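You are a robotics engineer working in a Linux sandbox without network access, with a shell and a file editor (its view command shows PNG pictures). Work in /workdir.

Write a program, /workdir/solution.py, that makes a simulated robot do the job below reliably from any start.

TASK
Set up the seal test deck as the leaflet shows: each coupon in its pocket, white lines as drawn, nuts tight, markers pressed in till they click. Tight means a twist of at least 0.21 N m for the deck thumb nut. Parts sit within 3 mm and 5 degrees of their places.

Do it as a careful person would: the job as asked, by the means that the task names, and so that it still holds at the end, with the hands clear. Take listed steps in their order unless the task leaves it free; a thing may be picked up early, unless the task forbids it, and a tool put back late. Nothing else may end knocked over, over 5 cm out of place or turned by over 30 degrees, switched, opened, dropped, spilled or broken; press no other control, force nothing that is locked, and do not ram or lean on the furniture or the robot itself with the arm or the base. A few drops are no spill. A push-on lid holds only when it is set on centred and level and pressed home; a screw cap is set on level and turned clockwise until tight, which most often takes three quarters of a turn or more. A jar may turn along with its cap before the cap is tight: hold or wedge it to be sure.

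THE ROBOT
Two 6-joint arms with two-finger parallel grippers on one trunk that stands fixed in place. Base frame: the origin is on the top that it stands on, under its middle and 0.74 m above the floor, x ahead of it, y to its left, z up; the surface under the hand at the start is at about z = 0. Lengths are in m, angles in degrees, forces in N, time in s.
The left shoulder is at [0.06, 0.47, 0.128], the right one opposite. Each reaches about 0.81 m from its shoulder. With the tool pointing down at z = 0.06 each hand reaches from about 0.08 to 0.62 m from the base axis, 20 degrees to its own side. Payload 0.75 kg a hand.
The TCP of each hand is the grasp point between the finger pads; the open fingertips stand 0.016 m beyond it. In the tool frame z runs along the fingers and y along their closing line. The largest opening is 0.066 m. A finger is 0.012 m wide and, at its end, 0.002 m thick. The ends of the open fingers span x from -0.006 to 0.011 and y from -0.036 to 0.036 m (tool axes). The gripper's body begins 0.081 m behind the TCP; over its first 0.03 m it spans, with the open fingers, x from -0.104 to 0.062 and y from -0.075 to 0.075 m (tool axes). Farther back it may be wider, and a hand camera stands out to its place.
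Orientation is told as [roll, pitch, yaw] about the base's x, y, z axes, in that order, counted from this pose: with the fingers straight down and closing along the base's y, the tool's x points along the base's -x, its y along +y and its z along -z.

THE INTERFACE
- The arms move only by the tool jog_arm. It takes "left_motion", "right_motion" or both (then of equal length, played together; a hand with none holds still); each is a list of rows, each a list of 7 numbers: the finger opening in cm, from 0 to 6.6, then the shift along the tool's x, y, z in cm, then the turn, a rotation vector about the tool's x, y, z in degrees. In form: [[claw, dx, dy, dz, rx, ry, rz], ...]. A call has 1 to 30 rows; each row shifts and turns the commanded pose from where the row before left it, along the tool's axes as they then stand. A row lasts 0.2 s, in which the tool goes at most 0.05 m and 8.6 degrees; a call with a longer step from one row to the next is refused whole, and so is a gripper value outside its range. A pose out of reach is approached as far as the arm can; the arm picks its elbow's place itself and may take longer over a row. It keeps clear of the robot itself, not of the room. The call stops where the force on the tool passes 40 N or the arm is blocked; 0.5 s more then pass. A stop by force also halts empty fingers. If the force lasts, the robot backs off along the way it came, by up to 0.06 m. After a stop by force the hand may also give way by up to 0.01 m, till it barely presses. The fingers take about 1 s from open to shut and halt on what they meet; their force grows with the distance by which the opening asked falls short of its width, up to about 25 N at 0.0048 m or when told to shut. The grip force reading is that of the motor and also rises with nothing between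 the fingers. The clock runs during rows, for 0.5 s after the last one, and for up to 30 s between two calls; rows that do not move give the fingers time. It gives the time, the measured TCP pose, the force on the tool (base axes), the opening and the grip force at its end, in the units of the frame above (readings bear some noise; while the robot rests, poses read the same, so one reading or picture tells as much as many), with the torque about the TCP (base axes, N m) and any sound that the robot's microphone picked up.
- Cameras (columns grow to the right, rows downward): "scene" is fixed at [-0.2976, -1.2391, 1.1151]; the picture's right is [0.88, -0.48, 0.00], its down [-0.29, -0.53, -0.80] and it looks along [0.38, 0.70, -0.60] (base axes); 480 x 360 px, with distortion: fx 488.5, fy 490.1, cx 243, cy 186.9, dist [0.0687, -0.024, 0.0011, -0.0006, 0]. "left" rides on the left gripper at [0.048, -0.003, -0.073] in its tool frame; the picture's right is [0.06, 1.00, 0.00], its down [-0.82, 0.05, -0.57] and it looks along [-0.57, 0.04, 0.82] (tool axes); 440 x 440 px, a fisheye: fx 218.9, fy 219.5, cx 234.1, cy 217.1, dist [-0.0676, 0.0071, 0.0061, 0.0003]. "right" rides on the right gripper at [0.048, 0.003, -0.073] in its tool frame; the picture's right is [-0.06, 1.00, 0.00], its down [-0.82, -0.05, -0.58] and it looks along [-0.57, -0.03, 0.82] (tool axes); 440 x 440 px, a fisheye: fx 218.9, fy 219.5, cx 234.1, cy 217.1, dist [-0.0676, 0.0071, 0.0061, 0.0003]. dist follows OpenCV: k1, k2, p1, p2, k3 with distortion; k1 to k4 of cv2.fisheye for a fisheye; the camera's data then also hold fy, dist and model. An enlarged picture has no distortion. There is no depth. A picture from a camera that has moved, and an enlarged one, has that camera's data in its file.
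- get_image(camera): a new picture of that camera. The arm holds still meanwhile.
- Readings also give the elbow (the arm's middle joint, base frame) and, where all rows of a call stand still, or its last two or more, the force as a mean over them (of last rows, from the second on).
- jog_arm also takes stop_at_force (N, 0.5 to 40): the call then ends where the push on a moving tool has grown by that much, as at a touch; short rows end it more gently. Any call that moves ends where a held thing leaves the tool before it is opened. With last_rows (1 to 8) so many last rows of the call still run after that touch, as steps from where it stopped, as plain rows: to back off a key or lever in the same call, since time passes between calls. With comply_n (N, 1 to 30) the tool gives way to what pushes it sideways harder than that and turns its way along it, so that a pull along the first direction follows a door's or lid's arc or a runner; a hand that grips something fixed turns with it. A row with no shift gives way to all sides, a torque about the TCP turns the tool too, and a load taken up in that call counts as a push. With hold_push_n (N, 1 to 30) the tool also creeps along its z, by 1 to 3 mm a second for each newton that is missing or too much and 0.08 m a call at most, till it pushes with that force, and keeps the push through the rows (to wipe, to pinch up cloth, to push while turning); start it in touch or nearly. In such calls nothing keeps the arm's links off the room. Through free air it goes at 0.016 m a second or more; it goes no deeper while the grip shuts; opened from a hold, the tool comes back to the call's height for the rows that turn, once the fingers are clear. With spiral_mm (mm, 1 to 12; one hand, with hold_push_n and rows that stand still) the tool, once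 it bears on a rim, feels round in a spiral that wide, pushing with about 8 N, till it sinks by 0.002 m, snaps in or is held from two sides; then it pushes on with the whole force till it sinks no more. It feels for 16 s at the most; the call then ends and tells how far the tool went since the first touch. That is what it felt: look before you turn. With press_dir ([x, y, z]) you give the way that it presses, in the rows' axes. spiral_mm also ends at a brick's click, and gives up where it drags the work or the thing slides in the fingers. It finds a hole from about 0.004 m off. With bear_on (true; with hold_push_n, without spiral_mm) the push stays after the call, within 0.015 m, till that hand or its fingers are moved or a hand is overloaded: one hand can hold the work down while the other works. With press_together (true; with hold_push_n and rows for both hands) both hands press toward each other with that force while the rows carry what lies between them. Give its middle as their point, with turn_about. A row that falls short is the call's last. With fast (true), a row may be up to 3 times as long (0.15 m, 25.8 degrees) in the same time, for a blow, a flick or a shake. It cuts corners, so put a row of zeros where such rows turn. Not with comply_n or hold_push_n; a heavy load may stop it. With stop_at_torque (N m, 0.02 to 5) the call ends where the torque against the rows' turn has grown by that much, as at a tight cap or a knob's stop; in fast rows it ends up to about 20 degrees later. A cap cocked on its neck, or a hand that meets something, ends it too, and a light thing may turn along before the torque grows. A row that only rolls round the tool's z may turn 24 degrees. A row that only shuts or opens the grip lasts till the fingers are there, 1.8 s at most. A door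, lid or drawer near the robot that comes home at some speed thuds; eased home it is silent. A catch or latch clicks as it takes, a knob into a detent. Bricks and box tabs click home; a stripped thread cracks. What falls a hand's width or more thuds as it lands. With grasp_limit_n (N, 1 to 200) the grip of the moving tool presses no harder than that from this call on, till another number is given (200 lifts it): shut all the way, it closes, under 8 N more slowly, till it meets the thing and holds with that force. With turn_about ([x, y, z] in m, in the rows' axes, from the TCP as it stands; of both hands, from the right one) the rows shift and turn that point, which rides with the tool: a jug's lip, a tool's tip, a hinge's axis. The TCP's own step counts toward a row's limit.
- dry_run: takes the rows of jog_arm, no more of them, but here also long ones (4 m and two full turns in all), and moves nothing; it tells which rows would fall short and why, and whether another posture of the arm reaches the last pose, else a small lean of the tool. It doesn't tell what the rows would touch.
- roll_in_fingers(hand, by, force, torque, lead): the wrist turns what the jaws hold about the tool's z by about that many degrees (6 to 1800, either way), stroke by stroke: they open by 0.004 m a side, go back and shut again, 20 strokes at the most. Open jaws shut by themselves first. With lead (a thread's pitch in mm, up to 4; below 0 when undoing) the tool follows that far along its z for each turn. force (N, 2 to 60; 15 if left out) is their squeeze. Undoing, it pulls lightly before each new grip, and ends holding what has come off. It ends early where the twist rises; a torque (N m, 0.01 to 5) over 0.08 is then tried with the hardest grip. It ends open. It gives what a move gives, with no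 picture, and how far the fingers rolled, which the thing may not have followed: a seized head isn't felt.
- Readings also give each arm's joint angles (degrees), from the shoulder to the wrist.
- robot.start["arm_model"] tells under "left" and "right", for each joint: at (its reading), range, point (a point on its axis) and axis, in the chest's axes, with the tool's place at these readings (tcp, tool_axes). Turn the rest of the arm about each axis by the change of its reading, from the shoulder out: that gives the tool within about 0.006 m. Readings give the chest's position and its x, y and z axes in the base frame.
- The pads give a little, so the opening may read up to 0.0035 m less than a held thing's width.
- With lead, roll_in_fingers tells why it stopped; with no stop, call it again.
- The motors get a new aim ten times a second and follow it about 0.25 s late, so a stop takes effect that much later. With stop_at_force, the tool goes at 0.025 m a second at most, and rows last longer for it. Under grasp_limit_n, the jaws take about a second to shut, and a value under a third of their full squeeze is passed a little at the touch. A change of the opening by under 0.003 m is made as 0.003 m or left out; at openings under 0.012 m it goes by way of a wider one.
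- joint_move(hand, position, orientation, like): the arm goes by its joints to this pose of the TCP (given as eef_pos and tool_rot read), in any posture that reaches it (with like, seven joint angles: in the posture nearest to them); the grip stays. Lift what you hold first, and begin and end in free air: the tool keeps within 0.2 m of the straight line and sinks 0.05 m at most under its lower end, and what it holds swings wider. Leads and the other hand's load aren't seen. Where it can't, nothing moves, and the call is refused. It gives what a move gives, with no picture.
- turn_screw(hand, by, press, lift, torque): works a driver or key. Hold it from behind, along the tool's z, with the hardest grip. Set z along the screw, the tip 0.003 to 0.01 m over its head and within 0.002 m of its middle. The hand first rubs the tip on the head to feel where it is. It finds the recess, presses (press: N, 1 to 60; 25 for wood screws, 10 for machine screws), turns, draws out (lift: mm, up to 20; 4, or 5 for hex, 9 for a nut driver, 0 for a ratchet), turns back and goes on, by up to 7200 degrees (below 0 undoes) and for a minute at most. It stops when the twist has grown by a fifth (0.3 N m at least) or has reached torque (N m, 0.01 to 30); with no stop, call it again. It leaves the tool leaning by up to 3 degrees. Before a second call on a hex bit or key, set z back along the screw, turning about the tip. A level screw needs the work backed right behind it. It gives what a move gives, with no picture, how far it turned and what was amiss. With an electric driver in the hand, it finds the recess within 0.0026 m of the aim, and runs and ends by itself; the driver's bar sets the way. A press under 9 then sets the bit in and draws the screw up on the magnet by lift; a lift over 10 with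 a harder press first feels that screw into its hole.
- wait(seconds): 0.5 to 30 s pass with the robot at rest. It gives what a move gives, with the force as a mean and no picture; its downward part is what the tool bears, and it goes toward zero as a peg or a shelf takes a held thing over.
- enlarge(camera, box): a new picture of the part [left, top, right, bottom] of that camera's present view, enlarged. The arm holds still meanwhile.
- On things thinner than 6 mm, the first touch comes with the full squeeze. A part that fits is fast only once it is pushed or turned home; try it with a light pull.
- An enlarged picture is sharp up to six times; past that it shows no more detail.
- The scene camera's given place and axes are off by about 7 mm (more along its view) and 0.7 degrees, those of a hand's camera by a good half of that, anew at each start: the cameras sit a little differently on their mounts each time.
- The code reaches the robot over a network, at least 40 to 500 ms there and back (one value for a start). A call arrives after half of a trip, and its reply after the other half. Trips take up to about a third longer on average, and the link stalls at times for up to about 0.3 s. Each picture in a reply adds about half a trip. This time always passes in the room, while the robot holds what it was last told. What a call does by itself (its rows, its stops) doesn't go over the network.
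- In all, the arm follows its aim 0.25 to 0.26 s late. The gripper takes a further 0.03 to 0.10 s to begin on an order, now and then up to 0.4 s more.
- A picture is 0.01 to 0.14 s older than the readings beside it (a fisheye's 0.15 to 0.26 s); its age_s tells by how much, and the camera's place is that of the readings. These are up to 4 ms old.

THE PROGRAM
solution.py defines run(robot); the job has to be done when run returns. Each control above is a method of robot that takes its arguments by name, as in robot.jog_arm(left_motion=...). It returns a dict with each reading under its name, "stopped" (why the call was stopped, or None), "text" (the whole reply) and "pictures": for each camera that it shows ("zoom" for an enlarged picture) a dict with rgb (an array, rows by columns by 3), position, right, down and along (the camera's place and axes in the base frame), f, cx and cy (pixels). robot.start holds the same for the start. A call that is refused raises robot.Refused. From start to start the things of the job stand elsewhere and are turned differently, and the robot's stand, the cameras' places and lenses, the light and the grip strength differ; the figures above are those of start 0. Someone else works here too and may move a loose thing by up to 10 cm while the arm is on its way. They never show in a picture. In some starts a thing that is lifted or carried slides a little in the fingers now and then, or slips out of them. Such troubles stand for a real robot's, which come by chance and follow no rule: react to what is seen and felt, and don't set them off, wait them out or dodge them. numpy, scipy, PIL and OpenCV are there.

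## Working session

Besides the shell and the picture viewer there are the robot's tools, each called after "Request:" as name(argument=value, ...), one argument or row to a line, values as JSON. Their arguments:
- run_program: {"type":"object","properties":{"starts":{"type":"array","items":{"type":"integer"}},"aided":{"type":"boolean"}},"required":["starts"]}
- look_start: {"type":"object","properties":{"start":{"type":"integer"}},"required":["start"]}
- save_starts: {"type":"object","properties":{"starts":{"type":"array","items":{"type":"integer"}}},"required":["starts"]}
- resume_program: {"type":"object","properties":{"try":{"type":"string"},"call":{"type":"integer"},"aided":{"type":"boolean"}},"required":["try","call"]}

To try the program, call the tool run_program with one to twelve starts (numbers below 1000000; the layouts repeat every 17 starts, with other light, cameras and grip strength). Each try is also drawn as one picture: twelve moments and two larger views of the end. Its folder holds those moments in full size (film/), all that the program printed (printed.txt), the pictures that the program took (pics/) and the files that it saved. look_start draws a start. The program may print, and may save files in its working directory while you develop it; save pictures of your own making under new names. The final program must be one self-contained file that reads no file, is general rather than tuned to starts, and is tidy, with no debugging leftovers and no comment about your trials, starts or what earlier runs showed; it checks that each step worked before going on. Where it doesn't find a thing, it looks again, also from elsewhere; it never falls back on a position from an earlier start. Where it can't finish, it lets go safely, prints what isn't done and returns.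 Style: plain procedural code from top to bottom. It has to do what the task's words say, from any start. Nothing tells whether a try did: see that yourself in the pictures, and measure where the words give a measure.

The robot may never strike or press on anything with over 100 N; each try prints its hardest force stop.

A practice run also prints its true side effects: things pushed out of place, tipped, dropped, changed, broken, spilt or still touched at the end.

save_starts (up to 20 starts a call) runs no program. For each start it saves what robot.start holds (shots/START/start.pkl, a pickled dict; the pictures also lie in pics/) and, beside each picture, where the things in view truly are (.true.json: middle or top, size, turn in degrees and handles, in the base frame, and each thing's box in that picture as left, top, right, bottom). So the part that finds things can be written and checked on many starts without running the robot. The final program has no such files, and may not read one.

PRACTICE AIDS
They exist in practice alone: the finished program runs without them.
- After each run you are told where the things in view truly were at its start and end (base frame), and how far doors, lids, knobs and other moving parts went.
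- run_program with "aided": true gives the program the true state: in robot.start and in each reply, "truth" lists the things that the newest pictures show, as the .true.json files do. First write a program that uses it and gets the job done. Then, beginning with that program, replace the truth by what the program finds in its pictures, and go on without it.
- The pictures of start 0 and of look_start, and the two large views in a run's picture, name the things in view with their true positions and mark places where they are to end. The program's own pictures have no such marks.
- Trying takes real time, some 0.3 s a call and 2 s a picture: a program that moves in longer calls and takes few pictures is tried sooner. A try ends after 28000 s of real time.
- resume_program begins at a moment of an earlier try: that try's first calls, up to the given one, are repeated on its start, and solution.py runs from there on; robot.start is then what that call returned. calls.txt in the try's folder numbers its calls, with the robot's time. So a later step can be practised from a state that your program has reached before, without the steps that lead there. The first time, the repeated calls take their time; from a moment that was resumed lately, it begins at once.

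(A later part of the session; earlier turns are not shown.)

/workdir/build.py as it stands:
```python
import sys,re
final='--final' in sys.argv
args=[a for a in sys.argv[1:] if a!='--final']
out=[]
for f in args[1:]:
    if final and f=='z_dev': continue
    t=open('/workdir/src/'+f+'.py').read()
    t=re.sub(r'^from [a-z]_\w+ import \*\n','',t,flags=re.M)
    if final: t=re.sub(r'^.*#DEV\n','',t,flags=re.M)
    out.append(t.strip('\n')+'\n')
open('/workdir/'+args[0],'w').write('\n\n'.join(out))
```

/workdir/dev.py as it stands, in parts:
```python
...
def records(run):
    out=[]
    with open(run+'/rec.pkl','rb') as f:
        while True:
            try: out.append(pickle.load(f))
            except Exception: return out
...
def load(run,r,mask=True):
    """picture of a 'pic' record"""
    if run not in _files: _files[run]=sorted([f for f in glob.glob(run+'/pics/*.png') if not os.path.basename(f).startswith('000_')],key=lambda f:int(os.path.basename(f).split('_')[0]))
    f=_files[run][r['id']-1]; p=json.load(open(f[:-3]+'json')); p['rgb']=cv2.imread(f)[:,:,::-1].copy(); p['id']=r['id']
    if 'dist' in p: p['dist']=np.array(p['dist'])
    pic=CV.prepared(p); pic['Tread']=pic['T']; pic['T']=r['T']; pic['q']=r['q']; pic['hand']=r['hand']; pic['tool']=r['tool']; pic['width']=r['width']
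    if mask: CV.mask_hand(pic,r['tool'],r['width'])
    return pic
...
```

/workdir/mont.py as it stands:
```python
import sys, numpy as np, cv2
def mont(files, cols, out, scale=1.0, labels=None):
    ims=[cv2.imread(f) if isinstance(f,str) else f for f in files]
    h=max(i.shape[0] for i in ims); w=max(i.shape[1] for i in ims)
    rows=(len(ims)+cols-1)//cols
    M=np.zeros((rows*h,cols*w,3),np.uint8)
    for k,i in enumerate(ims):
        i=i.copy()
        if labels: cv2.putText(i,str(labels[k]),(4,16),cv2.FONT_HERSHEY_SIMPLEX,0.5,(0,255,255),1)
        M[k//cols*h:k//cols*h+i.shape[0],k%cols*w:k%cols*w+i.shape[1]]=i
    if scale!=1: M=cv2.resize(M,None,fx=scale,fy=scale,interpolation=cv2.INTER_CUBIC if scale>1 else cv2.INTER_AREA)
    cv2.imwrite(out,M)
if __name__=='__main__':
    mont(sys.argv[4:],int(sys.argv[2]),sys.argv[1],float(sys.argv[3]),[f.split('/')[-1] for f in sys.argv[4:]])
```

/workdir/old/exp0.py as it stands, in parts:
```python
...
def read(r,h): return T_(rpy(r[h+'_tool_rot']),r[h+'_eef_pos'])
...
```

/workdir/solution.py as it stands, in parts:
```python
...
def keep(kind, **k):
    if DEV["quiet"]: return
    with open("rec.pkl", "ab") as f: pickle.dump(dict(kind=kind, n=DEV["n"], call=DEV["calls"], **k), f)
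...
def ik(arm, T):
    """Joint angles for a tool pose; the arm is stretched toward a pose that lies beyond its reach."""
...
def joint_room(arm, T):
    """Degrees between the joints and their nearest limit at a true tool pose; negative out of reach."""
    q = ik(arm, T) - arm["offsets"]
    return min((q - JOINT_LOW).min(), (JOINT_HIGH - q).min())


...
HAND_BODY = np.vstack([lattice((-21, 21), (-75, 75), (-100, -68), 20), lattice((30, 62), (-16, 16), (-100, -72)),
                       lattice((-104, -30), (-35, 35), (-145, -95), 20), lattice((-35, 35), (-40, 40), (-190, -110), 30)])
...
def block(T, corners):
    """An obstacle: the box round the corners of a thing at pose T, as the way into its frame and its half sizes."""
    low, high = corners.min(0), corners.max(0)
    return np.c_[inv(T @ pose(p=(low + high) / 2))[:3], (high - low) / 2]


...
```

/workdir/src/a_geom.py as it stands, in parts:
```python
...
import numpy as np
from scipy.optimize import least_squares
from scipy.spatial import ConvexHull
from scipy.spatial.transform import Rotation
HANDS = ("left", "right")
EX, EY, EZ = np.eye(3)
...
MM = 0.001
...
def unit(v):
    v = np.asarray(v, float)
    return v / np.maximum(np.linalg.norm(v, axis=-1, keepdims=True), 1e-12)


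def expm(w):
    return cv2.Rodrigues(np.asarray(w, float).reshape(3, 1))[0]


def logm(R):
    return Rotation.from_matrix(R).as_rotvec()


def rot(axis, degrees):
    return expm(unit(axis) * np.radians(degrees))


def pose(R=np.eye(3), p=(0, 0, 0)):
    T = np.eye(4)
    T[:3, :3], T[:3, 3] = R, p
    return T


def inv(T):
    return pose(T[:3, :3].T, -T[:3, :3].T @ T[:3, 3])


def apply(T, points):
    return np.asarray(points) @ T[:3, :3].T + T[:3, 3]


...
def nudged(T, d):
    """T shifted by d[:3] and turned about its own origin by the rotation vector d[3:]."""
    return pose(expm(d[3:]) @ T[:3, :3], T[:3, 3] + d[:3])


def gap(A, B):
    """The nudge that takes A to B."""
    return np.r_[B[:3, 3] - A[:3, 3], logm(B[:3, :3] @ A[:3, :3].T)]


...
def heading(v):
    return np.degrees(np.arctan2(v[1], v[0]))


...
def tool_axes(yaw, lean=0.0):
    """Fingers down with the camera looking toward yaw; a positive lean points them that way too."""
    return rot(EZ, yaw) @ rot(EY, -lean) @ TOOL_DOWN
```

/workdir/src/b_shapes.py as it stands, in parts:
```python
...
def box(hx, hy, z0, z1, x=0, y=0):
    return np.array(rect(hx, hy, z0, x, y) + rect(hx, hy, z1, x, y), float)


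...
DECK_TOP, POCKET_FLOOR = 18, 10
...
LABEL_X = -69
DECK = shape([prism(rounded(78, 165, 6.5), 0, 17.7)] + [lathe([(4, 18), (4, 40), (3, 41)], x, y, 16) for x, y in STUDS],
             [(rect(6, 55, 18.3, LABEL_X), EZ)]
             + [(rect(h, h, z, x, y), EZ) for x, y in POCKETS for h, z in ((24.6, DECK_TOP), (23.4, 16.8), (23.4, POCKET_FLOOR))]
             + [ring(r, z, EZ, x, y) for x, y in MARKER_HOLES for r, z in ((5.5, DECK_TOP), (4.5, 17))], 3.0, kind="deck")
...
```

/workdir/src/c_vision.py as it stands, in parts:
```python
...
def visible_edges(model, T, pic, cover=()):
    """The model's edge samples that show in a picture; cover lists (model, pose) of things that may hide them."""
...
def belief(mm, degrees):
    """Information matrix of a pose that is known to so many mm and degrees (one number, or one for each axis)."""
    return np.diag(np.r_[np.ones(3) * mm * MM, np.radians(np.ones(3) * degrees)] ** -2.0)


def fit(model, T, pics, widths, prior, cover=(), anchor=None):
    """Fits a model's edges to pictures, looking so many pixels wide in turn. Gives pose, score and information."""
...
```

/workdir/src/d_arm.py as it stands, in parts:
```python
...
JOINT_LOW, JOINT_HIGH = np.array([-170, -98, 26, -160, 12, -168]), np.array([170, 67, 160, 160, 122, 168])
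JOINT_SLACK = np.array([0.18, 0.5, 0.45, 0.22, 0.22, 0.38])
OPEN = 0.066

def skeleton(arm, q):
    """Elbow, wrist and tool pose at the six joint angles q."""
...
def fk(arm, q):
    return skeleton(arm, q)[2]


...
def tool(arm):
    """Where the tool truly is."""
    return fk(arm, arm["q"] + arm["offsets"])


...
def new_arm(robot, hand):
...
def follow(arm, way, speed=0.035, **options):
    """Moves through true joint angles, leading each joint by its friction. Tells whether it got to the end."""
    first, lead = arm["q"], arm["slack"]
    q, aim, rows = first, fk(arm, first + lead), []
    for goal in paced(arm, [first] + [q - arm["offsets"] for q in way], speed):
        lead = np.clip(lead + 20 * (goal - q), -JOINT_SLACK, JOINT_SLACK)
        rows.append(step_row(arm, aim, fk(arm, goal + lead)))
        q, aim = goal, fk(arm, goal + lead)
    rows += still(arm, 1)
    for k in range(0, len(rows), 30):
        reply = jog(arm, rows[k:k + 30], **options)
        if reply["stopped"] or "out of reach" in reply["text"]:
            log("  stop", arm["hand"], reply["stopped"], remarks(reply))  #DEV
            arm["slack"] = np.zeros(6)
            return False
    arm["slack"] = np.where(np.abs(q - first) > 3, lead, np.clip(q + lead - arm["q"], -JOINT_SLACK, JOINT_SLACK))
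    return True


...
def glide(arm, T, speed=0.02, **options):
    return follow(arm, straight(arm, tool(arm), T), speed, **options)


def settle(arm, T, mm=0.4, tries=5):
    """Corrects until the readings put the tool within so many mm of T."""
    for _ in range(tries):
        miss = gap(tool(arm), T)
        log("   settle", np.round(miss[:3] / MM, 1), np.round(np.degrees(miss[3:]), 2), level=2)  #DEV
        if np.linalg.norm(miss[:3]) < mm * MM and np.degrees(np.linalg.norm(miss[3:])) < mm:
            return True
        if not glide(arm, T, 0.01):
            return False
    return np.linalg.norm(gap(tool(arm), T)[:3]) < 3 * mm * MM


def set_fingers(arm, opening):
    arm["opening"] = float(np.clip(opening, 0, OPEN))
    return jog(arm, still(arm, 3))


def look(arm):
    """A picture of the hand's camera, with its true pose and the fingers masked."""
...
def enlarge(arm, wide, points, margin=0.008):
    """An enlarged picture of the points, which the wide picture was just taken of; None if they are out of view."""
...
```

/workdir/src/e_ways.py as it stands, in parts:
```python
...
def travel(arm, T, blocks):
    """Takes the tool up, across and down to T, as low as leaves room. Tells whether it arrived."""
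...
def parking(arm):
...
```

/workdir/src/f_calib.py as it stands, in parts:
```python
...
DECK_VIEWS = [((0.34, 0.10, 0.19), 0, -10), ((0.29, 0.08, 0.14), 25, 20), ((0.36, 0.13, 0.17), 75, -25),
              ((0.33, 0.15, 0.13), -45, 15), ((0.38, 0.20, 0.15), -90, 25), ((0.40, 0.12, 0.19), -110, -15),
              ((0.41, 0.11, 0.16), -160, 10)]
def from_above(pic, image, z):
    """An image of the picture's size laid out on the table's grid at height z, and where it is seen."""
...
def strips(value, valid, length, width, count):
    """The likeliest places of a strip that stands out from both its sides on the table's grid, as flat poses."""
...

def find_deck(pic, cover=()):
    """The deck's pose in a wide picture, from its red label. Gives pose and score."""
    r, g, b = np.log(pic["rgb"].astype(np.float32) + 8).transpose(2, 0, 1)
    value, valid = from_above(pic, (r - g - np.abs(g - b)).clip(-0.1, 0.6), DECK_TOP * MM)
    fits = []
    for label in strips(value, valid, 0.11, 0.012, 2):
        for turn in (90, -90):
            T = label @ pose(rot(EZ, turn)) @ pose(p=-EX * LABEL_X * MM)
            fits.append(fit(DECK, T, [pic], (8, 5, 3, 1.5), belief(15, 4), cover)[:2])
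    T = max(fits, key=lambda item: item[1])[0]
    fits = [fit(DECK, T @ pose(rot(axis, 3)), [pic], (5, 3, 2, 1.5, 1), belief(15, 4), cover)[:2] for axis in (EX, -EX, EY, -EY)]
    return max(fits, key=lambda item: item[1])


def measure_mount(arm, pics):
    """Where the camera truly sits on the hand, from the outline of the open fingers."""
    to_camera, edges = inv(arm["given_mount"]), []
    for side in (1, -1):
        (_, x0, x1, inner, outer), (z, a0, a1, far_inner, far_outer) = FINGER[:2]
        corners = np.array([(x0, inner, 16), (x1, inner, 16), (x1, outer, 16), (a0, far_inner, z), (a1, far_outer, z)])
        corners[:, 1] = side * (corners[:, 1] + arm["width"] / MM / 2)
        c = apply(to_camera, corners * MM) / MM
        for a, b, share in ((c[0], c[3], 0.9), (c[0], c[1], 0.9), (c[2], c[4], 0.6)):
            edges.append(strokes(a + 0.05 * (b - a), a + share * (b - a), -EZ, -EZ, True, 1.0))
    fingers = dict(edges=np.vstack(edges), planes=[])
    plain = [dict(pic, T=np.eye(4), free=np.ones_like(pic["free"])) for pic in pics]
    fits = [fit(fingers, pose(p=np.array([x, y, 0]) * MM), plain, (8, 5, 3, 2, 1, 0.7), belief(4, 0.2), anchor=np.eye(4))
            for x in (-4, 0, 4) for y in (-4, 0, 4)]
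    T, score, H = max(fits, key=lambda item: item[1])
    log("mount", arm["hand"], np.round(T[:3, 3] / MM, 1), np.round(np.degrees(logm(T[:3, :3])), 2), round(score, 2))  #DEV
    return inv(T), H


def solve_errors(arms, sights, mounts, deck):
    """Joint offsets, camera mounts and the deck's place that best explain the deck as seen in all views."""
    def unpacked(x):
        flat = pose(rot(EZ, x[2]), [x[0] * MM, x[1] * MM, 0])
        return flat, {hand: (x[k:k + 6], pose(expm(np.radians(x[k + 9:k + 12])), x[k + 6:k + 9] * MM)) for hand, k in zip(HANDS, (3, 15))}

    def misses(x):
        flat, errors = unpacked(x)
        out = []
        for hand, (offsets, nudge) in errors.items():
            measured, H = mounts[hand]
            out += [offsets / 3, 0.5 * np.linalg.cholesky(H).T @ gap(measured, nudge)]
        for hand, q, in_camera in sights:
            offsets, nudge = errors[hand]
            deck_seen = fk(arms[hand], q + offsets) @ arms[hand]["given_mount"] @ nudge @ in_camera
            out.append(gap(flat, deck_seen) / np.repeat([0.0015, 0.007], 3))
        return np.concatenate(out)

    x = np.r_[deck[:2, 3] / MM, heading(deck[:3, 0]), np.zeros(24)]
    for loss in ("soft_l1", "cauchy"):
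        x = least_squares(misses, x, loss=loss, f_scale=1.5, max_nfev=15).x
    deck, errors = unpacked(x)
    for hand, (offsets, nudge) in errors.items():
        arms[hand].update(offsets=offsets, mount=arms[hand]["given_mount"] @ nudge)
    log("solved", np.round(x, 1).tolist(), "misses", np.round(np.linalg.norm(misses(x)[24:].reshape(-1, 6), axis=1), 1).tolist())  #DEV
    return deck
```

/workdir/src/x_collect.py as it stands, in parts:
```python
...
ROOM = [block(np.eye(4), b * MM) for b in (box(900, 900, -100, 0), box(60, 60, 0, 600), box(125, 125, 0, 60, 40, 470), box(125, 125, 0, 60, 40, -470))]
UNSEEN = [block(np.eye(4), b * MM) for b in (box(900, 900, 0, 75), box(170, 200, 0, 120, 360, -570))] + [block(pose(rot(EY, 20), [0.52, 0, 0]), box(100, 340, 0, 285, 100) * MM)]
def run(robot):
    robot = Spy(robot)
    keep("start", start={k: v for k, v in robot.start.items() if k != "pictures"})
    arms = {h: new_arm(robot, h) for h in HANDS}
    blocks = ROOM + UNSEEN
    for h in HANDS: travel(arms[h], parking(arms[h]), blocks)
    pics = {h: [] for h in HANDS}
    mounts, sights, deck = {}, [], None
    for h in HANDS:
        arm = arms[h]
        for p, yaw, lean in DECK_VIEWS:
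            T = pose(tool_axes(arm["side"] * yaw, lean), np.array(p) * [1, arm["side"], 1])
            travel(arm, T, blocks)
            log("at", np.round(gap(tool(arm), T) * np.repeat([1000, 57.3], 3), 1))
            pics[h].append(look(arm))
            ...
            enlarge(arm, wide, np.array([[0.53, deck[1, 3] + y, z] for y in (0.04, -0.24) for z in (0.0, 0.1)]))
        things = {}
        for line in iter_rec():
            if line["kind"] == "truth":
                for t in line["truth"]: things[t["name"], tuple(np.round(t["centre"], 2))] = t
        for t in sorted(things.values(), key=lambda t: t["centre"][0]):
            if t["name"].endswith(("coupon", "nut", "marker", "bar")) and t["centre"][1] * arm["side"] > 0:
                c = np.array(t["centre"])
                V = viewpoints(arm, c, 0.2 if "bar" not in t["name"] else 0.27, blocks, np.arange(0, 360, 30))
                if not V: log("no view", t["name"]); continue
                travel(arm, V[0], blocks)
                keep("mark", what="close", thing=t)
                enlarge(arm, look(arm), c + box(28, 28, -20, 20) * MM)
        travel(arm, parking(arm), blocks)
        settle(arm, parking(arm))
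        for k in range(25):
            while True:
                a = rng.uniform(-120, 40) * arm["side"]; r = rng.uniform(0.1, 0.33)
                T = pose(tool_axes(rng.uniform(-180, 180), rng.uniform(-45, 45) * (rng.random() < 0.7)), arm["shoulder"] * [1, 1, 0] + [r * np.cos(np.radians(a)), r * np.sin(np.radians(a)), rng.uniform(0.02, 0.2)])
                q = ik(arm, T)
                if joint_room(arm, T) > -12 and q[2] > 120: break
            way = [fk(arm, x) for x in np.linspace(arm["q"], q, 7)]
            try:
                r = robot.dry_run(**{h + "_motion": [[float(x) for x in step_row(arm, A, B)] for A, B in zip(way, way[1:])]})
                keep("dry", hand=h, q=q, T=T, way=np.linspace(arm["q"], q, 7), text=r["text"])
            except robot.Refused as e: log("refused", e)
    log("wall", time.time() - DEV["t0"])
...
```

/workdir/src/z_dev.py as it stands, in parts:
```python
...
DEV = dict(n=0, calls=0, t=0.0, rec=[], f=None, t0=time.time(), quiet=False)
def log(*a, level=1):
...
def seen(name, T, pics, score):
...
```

View /workdir/v/a.png

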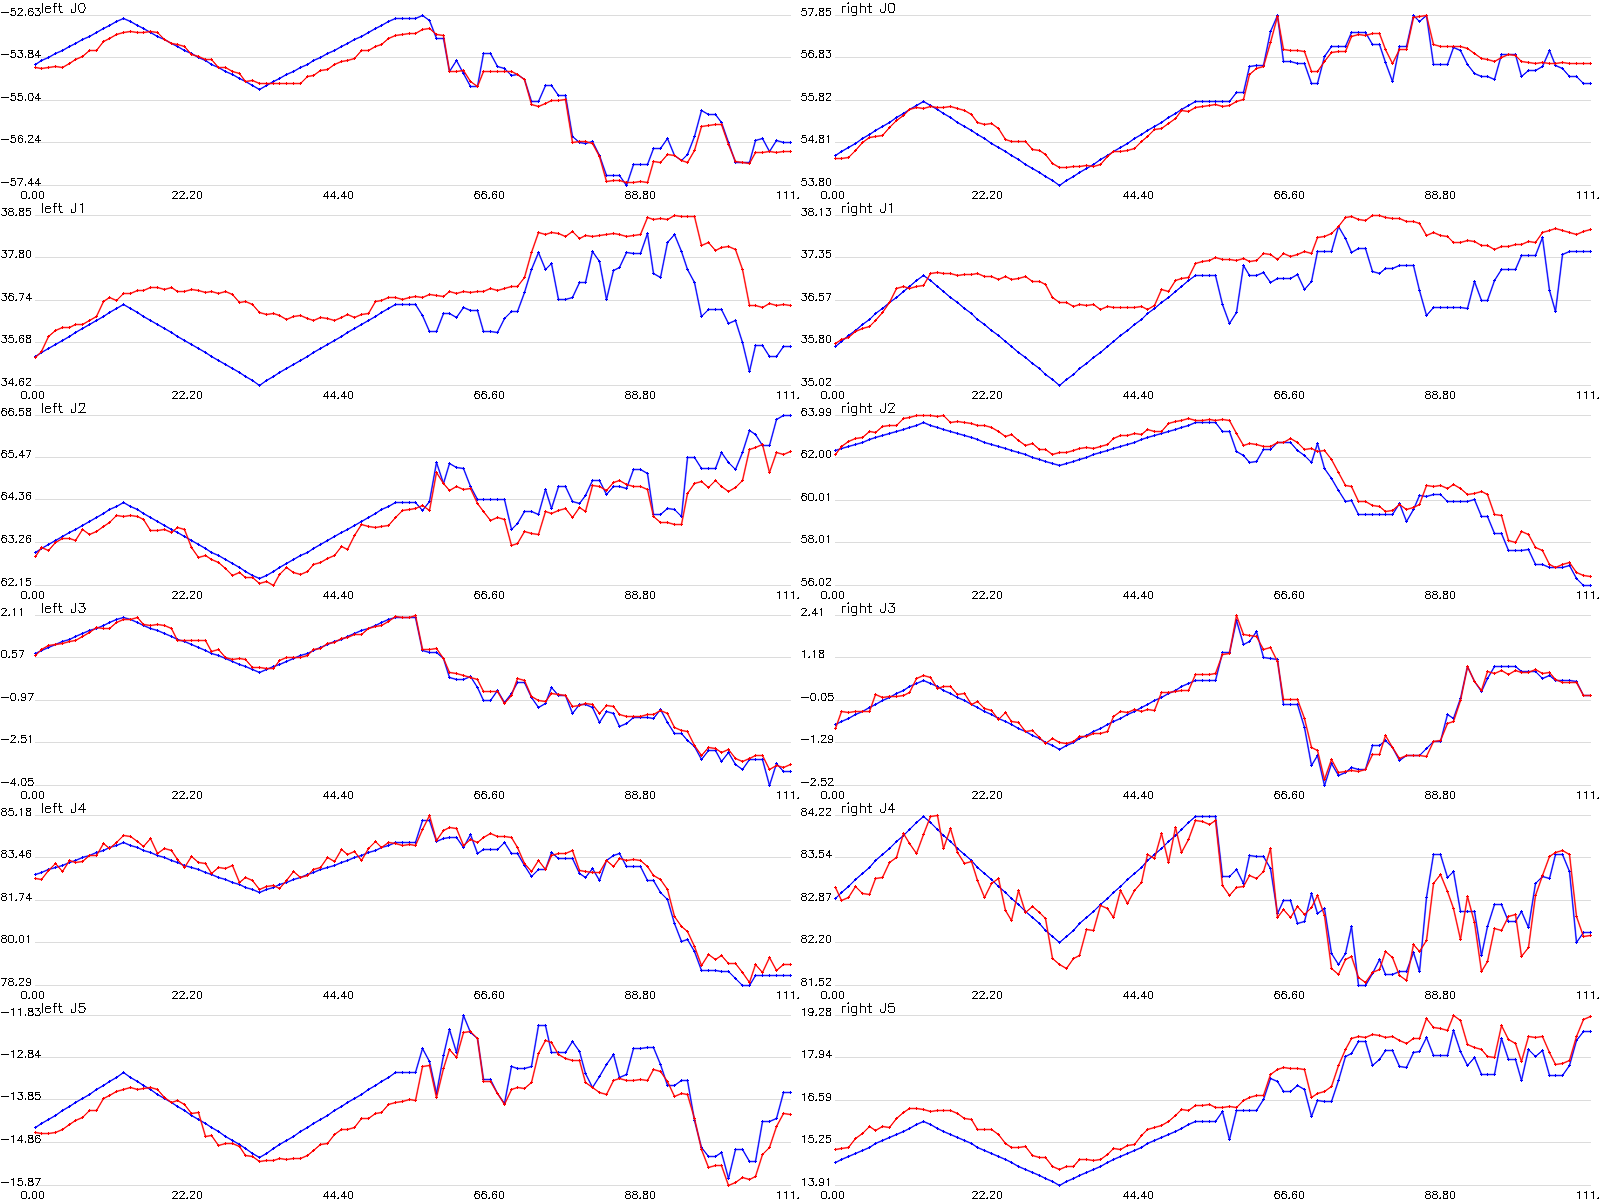

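```bash
cd /workdir && python3 - <<'E'
from dev import *
from f_calib import *
from scipy.optimize import minimize
R=[r for r in records('runs/008_start25') if r['kind']=='step']
for h in HANDS:
    A=[r for r in R if r['hand']==h]; s=-1 if h=='left' else 1
    C=np.array([r['cmd'] for r in A]); G=np.array([r['got'] for r in A]); J=np.array([np.delete(r['ja'],2)*[s,1,1,s,1,s] for r in A])
    print(h,'ik-joints std',np.round((G-J).std(0),3))
    E=[]
    for j in range(6):
        best=None
        for d in np.arange(0,1.1,0.025):
            for b in np.arange(-1.2,1.2,0.025):
                x=G[0,j]; P=[]
                for c in C[:,j]: x=min(max(x,c+b-d),c+b+d); P.append(x)
                e=G[:,j]-P
                if best is None or (e**2).mean()<best[0]: best=((e**2).mean(),d,b,e)
        E.append(best[3]); print(' J',j,'band %.2f bias %.2f rms %.2f ac %.2f'%(best[1],best[2],best[0]**.5,np.corrcoef(best[3][1:],best[3][:-1])[0,1]))
    print(np.round(np.corrcoef(E),1))
    print(np.c_[C[:16,[1,2,4]],J[:16,[1,2,4]],[r['force'] for r in A[:16]]].round(2))
E
```

```text
left ik-joints std [0.033 0.05  0.073 0.041 0.063 0.043]
 J 0 band 0.23 bias -0.20 rms 0.07 ac 0.47
 J 1 band 0.70 bias 1.02 rms 0.11 ac 0.69
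 J 2 band 0.12 bias -0.30 rms 0.23 ac 0.71
 J 3 band 0.10 bias 0.10 rms 0.11 ac 0.36
 J 4 band 0.15 bias 0.20 rms 0.22 ac 0.20
 J 5 band 0.23 bias -0.30 rms 0.13 ac 0.51
[[ 1.  -0.1  0.  -0.3 -0.   0.3]
 [-0.1  1.  -0.3  0.1  0.1 -0. ]
 [ 0.  -0.3  1.  -0.1 -0.5  0.1]
 [-0.3  0.1 -0.1  1.   0.2 -0.4]
 [-0.   0.1 -0.5  0.2  1.  -0.2]
 [ 0.3 -0.   0.1 -0.4 -0.2  1. ]]
[[35.32 63.   82.76 35.3  62.9  82.6   0.1   0.4   1.3 ]
 [35.42 63.1  82.86 35.6  62.9  82.7  -0.4   0.8   1.5 ]
 [35.52 63.2  82.96 35.9  63.   82.9  -1.2   1.7   0.8 ]
 [35.62 63.3  83.06 36.2  63.   83.4  -1.9   3.3  -0.3 ]
 [35.72 63.4  83.16 36.2  63.1  83.   -0.9   0.3   0.3 ]
 [35.82 63.5  83.26 36.2  63.2  83.4  -1.5   0.9   1.2 ]
 [35.92 63.6  83.36 36.2  63.2  83.3   0.   -0.6   1.8 ]
 [36.02 63.7  83.46 36.3  63.3  83.5  -0.9  -0.6   1.8 ]
 [36.12 63.8  83.56 36.3  63.4  83.6  -1.   -0.6   0.  ]
 [36.22 63.9  83.66 36.4  63.4  83.6  -0.1  -0.9   0.9 ]
 [36.32 64.   83.76 36.9  63.4  84.2  -2.1   2.6   0.9 ]
 [36.42 64.1  83.86 36.9  63.7  83.9   1.3  -1.    0.6 ]
 [36.52 64.2  83.96 36.9  63.8  84.2  -1.3   1.2  -1.  ]
 [36.62 64.3  84.06 37.   63.8  84.4  -1.9   1.9  -0.8 ]
 [36.52 64.2  83.96 37.1  63.8  84.4  -0.4   0.1   0.  ]
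 [36.42 64.1  83.86 37.1  63.7  84.2  -0.4  -0.4   0.6 ]]
right ik-joints std [0.031 0.047 0.075 0.038 0.063 0.047]
 J 0 band 0.25 bias 0.12 rms 0.08 ac 0.55
 J 1 band 0.65 bias 0.75 rms 0.11 ac 0.77
 J 2 band 0.18 bias 0.42 rms 0.22 ac 0.47
 J 3 band 0.05 bias 0.05 rms 0.13 ac 0.27
 J 4 band 0.10 bias -0.13 rms 0.22 ac 0.31
 J 5 band 0.15 bias 0.52 rms 0.14 ac 0.35
[[ 1.   0.   0.2 -0.4 -0.2  0.3]
 [ 0.   1.  -0.3  0.1  0.2 -0.1]
 [ 0.2 -0.3  1.   0.  -0.6  0.2]
 [-0.4  0.1  0.   1.   0.  -0.2]
 [-0.2  0.2 -0.6  0.   1.  -0.1]
 [ 0.3 -0.1  0.2 -0.2 -0.1  1. ]]
[[35.72 62.32 82.89 35.9  62.   83.1  -0.5   0.3   1.  ]
 [35.82 62.42 82.99 36.   62.3  83.   -0.7   0.4   0.5 ]
 [35.92 62.52 83.09 36.   62.5  83.1  -0.6  -1.7   0.8 ]
 [36.02 62.62 83.19 36.1  62.7  83.2  -0.6  -1.2   0.9 ]
 [36.12 62.72 83.29 36.1  62.9  83.    0.6   0.3   0.2 ]
 [36.22 62.82 83.39 36.2  63.1  83.1   0.7   0.3   2.4 ]
 [36.32 62.92 83.49 36.3  63.1  83.2  -0.9  -1.1   1.2 ]
 [36.42 63.02 83.59 36.5  63.2  83.4  -0.4  -1.    0.9 ]
 [36.52 63.12 83.69 36.7  63.3  83.6  -1.8  -3.   -0.1 ]
 [36.62 63.22 83.79 36.9  63.4  83.6   1.5   1.2   1.1 ]
 [36.72 63.32 83.89 36.9  63.8  83.9  -1.8  -3.1   0.1 ]
 [36.82 63.42 83.99 36.9  63.8  83.9   0.6  -0.4   0.9 ]
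 [36.92 63.52 84.09 36.9  63.9  83.7   0.7   0.8   0.7 ]
 [37.02 63.62 84.19 36.9  63.9  83.9  -0.4  -0.7   1.4 ]
 [36.92 63.52 84.09 37.1  63.9  84.2  -3.2  -3.3   0.  ]
 [36.82 63.42 83.99 37.1  63.9  84.2  -1.7  -3.    0.3 ]]
```

```bash
cd /workdir && python3 - <<'E'
import re
p='src/a_geom.py'; t=open(p).read()
t=t.replace("    return Rotation.from_matrix(R).as_rotvec()","    return cv2.Rodrigues(np.ascontiguousarray(R))[0].ravel()").replace("from scipy.optimize import least_squares\n","")
t=t.replace("""    return expm(unit(axis) * np.radians(degrees))""","""    return expm(np.multiply(axis, np.radians(degrees) / np.linalg.norm(axis)))""")
open(p,'w').write(t)
p='src/d_arm.py'; t=open(p).read()
t=t.replace("JOINT_SLACK = np.array([0.18, 0.5, 0.45, 0.22, 0.22, 0.38])\n","")
t=t.replace('''    first, lead = arm["q"], arm["slack"]
''','''    first, lead = arm["q"], arm["slack"]
    reach = np.linalg.norm(skeleton(arm, way[-1])[1] - arm["shoulder"])
    friction = np.array([0.2, 1.1 * reach - 0.05, 0.22, 0.08, 0.1, 0.22])
''').replace("JOINT_SLACK","friction").replace("lead + 20 * (goal - q)","lead + 6 * (goal - q)")
a=t.index("def settle"); b=t.index("def set_fingers")
t=t[:a]+'''def settle(arm, T, mm=1.0, tries=5):
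    """Corrects until the readings put the tool within so many mm of T. Small misses are partly scatter."""
    for left in range(tries, -1, -1):
        miss = gap(tool(arm), T)
        size = max(np.linalg.norm(miss[:3]) / MM, 1.5 * np.degrees(np.linalg.norm(miss[3:])))
        log("   settle", np.round(miss[:3] / MM, 1), np.round(np.degrees(miss[3:]), 2), level=2)  #DEV
        if size < mm or not left:
            return size < mm + 2.5
        if not glide(arm, nudged(tool(arm), miss * np.interp(size, (1, 5), (0.55, 0.95))), 0.01):
            return False


'''+t[b:]
open(p,'w').write(t)
p='src/f_calib.py'; t=open(p).read()
a=t.index("def find_deck"); b=t.index("def measure_mount")
t=t[:a]+'''def find_deck(pic, guess=None, cover=()):
    """The deck's pose in a wide picture, from a guess or else from its red label; None if it doesn't show."""
    def best_of(starts, widths):
        fits = [fit(DECK, T, [pic], widths, belief(15, 4), cover)[:2] for T in starts]
        fits = [(T, score) for T, score in fits if T[2, 2] > 0.975 and len(visible_edges(DECK, T, pic, cover)) > 350]
        return max(fits, key=lambda item: item[1], default=(starts[0], 0))

    T, score = (None, 0) if guess is None else best_of([guess], (8, 5, 3, 1.5, 1))
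    if score < 0.47:
        r, g, b = np.log(pic["rgb"].astype(np.float32) + 8).transpose(2, 0, 1)
        labels = strips(*from_above(pic, (r - g - np.abs(g - b)).clip(-0.1, 0.6), DECK_TOP * MM), 0.11, 0.012, 2)
        starts = [label @ pose(rot(EZ, turn)) @ pose(p=-EX * LABEL_X * MM) for label in labels for turn in (90, -90)]
        T, _ = best_of(starts + ([] if T is None else [T]), (8, 5, 3, 1.5))
        T, score = best_of([T] + [T @ pose(rot(axis, 3)) for axis in (EX, -EX, EY, -EY)], (5, 3, 1.5, 1))
    seen("deck", T, [pic], score)  #DEV
    return T if score > 0.35 else None


'''+t[b:]
a=t.index("def solve_errors")
t=t[:a]+'''def solve_errors(arms, sights, mounts):
    """Sets the joint offsets and camera mounts that make all views agree on the deck, and gives the deck's pose."""
    def unpacked(x):
        errors = {hand: (x[k:k + 6], pose(expm(np.radians(x[k + 9:k + 12])), x[k + 6:k + 9] * MM))
                  for hand, k in zip(HANDS, (3, 15))}
        return pose(rot(EZ, x[2]), [x[0] * MM, x[1] * MM, 0]), errors

    def decks(errors):
        return [fk(arms[hand], q + errors[hand][0]) @ arms[hand]["given_mount"] @ errors[hand][1] @ in_camera
                for hand, q, in_camera in sights]

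    def misses(x):
        deck, errors = unpacked(x)
        out = [gap(deck, T) / np.repeat([0.0015, 0.007], 3) for T in decks(errors)]
        for hand, (offsets, nudge) in errors.items():
            measured, H = mounts.get(hand, (np.eye(4), belief(4, 0.4)))
            out += [offsets / 3, 0.5 * np.linalg.cholesky(H).T @ gap(measured, nudge)]
        return np.concatenate(out)

    x = np.zeros(27)
    x[:3] = np.median([np.r_[T[:2, 3] / MM, heading(T[:3, 0])] for T in decks(unpacked(x)[1])], 0)
    for scale in (30, 10, 5, 3, 3):
        r = misses(x)
        J = np.array([misses(x + 0.05 * e) - r for e in np.eye(27)]).T / 0.05
        weight = 1 / (1 + (r.reshape(-1, 6) ** 2).sum(1) / scale ** 2)
        weight[len(sights):] = 1
        weight = np.repeat(weight, 6)
        x -= np.linalg.solve(J.T @ (J * weight[:, None]), J.T @ (r * weight))
    deck, errors = unpacked(x)
    for hand, (offsets, nudge) in errors.items():
        arms[hand].update(offsets=offsets, mount=arms[hand]["given_mount"] @ nudge)
    log("solved", np.round(x, 1).tolist(), "misses", np.round(np.linalg.norm(misses(x).reshape(-1, 6), axis=1), 1).tolist())  #DEV
    return deck


def calibrate(arms, blocks):
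    """Looks at the deck from many sides with each hand and sets the arms' errors. Gives the deck's pose, or None."""
    sights, mounts, deck = [], {}, None
    for hand, arm in arms.items():
        pics, tips = [], []
        for place, yaw, lean in DECK_VIEWS:
            travel(arm, pose(tool_axes(arm["side"] * yaw, lean), np.multiply(place, [1, arm["side"], 1])), blocks)
            pics.append(look(arm))
            if len(pics) in (1, 4):
                tips.append(enlarge(arm, pics[-1], apply(tool(arm), box(5, 40, -10, 16) * MM)))
        travel(arm, parking(arm), blocks)
        mounts[hand] = measure_mount(arm, pics + tips)
        for k, pic in enumerate(pics):
            pic["T"] = fk(arm, pic["q"] + arm["offsets"]) @ arm["mount"]
            T = find_deck(pic, deck)
            if T is not None:
                sights.append((hand, pic["q"], inv(pic["T"]) @ T))
            if sights and k in (0, 2, len(pics) - 1):
                deck = solve_errors(arms, sights, mounts)
    counts = [sum(hand == sight[0] for sight in sights) for hand in HANDS]
    return deck if min(counts) >= 3 else None
'''
open(p,'w').write(t)
E
cat > an2.py <<'E'
from dev import *
import f_calib as F
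from f_calib import *
F.log=lambda *a,**k: print(*a)
for run in sorted(glob.glob('runs/007*')):
    Rr=records(run); P=[r for r in Rr if r['kind']=='pic']
    class R: start=[r for r in Rr if r['kind']=='start'][0]['start']
    R.start['pictures']={h:{k:np.array(v) for k,v in json.load(open(f'{run}/pics/000_{h}.json')).items()} for h in HANDS}
    arms={h:new_arm(R,h) for h in HANDS}
    pics=[load(run,r) for r in P[:18]]
    wide=iter([p for p in pics if p['k'] is not None]); zz=iter([p for p in pics if p['k'] is None])
    F.look=lambda arm: next(wide); F.enlarge=lambda *a: next(zz); F.travel=lambda *a: True
    F.seen=lambda n,T,p,s: print('  deck %.2f'%s,end='')
    t=time.time(); d=calibrate(arms,[]); print(time.time()-t)
E
python3 an2.py | cut -c1-330
```

```text
mount left [-2.4  2.8  4.9] [ 0.26 -0.4   0.13] 0.9
  deck 0.61solved [376.8, -8.3, 2.6, 0.0, -0.0, 0.2, 1.1, 0.6, -0.2, 2.4, -2.8, -4.9, -0.3, 0.4, -0.1, 0.0, 0.0, 0.0, 0.0, 0.0, 0.0, 0.0, 0.0, 0.0, 0.0, 0.0, 0.0] misses [0.1, 0.4, 0.0, 0.0, 0.0]
  deck 0.60  deck 0.66solved [385.0, -12.1, 3.5, -0.0, 0.2, 0.1, 1.4, -0.4, -1.0, 2.4, -2.7, -5.0, -0.2, 0.4, -0.1, 0.0, 0.0, 0.0, 0.0, 0.0, 0.0, 0.0, 0.0, 0.0, 0.0, 0.0, 0.0] misses [2.2, 1.1, 1.4, 0.6, 0.3, 0.0, 0.0]
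  deck 0.63  deck 0.57  deck 0.62  deck 0.62solved [386.4, -13.7, 3.4, -0.0, 0.4, -0.2, 1.3, -0.6, -0.8, 2.2, -2.9, -4.9, -0.3, 0.5, -0.1, 0.0, 0.0, 0.0, 0.0, 0.0, 0.0, 0.0, 0.0, 0.0, 0.0, 0.0, 0.0] misses [2.8, 0.8, 1.4, 0.5, 0.8, 0.8, 1.8, 0.6, 0.5, 0.0, 0.0]
mount right [ 1.6  0.6 -4.6] [ 0.17 -0.05 -0.16] 0.88
  deck 0.61solved [381.3, -16.8, 2.7, -0.6, 0.4, -0.2, 1.3, -0.6, -0.8, 2.2, -2.9, -4.9, -0.3, 0.5, -0.1, -0.9, 0.1, 0.3, 2.7, -0.9, -3.1, -1.6, -0.6, 4.6, -0.2, 0.1, 0.2] misses [2.8, 0.8, 1.5, 0.5, 0.8, 0.8, 1.8, 0.4, 0.6, 0.5, 1.4, 0.1]
  deck 0.58  deck 0.61solved [382.8, -15.9, 2.9, -0.4, 0.4, -0.2, 1.3, -0.6, -0.8, 2.2, -2.9, -4.9, -0.3, 0.5, -0.1, -0.8, -0.2, 0.8, 2.4, -1.5, -3.4, -1.7, -0.6, 4.6, -0.1, 0.1, 0.2] misses [2.8, 0.8, 1.5, 0.5, 0.8, 0.8, 1.8, 1.4, 0.9, 2.7, 0.6, 0.5, 1.5, 0.4]
  deck 0.55  deck 0.56  deck 0.59  deck 0.61solved [383.0, -15.2, 2.9, -0.3, 0.3, -0.1, 1.3, -0.6, -0.7, 2.2, -2.9, -4.9, -0.4, 0.5, -0.1, -0.9, 0.0, 0.4, 2.5, -1.2, -3.4, -1.9, -0.6, 4.6, -0.2, 0.2, 0.2] misses [2.8, 0.8, 1.5, 0.5, 0.8, 0.8, 1.8, 1.2, 1.0, 2.9, 1.1, 1.1, 1.6, 1.1, 0.6, 0.5, 1.5, 0.9]
3.449777603149414
mount left [ 1.3  4.  -5.9] [-0.09 -0.35  0.14] 0.87
  deck 0.64solved [374.6, -24.0, -0.6, 0.0, -1.1, 0.9, -6.3, 4.0, 0.3, -1.3, -4.0, 5.9, 0.1, 0.3, -0.1, 0.0, 0.0, 0.0, 0.0, 0.0, 0.0, 0.0, 0.0, 0.0, 0.0, 0.0, 0.0] misses [0.4, 2.5, 0.2, 0.0, 0.0]
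  deck 0.59  deck 0.64solved [386.4, -30.1, 0.1, 0.0, -0.2, -0.4, -5.6, 3.1, -0.0, -1.2, -3.8, 5.8, 0.2, 0.3, -0.1, 0.0, 0.0, 0.0, 0.0, 0.0, 0.0, 0.0, 0.0, 0.0, 0.0, 0.0, 0.0] misses [3.5, 0.8, 0.8, 2.1, 0.8, 0.0, 0.0]
  deck 0.63  deck 0.59  deck 0.61  deck 0.61solved [385.7, -31.4, -0.3, 0.0, -0.1, -0.5, -5.7, 3.2, 0.3, -0.9, -4.0, 5.8, 0.1, 0.2, -0.2, 0.0, 0.0, 0.0, 0.0, 0.0, 0.0, 0.0, 0.0, 0.0, 0.0, 0.0, 0.0] misses [3.7, 1.5, 0.5, 1.1, 1.3, 1.2, 1.2, 2.2, 1.0, 0.0, 0.0]
mount right [-1.3  2.5  4.8] [ 0.05 -0.11  0.09] 0.86
  deck 0.58solved [400.5, -21.6, 1.4, 1.7, -0.1, -0.5, -5.7, 3.2, 0.3, -0.9, -4.0, 5.8, 0.1, 0.2, -0.2, 1.4, 0.1, 0.6, -3.4, 0.4, -0.1, 1.3, -2.5, -4.8, -0.1, 0.1, -0.1] misses [3.7, 1.4, 0.5, 1.1, 1.3, 1.2, 1.2, 0.2, 2.3, 1.0, 1.3, 0.1]
  deck 0.53  deck 0.56solved [403.6, -18.6, 1.7, 2.1, -0.2, -0.4, -5.7, 3.2, 0.5, -0.9, -4.0, 5.8, 0.1, 0.2, -0.2, 1.7, -0.1, 1.0, -4.0, -0.6, -0.1, 1.1, -2.3, -4.8, 0.1, 0.2, -0.1] misses [3.7, 1.5, 0.6, 1.2, 1.2, 1.1, 1.2, 2.0, 1.6, 1.6, 2.3, 1.0, 1.5, 0.6]
  deck 0.53  deck 0.52  deck 0.52  deck 0.55solved [405.4, -16.2, 1.8, 2.5, -0.3, -0.2, -5.7, 3.3, 0.6, -0.9, -4.0, 5.8, 0.1, 0.2, -0.2, 1.7, 0.5, 0.1, -3.9, -0.3, -0.2, 1.2, -2.6, -4.8, -0.1, 0.1, -0.1] misses [3.7, 1.7, 0.7, 1.4, 1.2, 1.0, 1.3, 2.5, 1.7, 1.6, 1.3, 1.6, 2.1, 0.9, 2.3, 0.9, 1.4, 0.4]
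3.461869955062866
```

```bash
cd /workdir && python3 - <<'E'
p='src/x_collect.py'; t=open(p).read()
a=t.index("    pics = {h: [] for h in HANDS}"); b=t.index("    rng =")
t=t[:a]+'''    deck = calibrate(arms, blocks)
    keep("calib", deck=deck, arms={h: {k: v for k, v in arms[h].items() if k != "robot"} for h in HANDS})
'''+t[b:]
a=t.index("        for k in range(25):"); b=t.index("            way = [fk")
t=t[:a]+'''        for k in range(25):
            while True:
                p = [rng.uniform(0.05, 0.15), rng.uniform(0.08, 0.38) * arm["side"], rng.uniform(0.016, 0.05)] if k % 2 else [rng.uniform(0.13, 0.26), rng.uniform(0.33, 0.55) * arm["side"], rng.uniform(0.016, 0.05)]
                T = pose(tool_axes(rng.uniform(-180, 180), rng.uniform(-45, 45) * (rng.random() < 0.7)), p)
                q = ik(arm, T)
                x = apply(T, HAND_BODY)
                if joint_room(arm, T) > -5 and x[:, 0].min() > 0.01 and np.linalg.norm(x[:, :2] - arm["shoulder"][:2], axis=1).min() > 0.05: break
'''+t[b:]
t=t.replace("0.2 if \"bar\" not in t[\"name\"] else 0.27, blocks,","0.2 if \"bar\" not in t[\"name\"] else 0.27, ROOM + [block(pose(p=[0.52,deck[1,3],0]),box(100,260,0,270,100)*MM)] + UNSEEN[:2],")
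open(p,'w').write(t)
E
python3 build.py solution.py a_geom z_dev b_shapes c_vision d_arm e_ways f_calib x_collect
```

```text
(no output)
```

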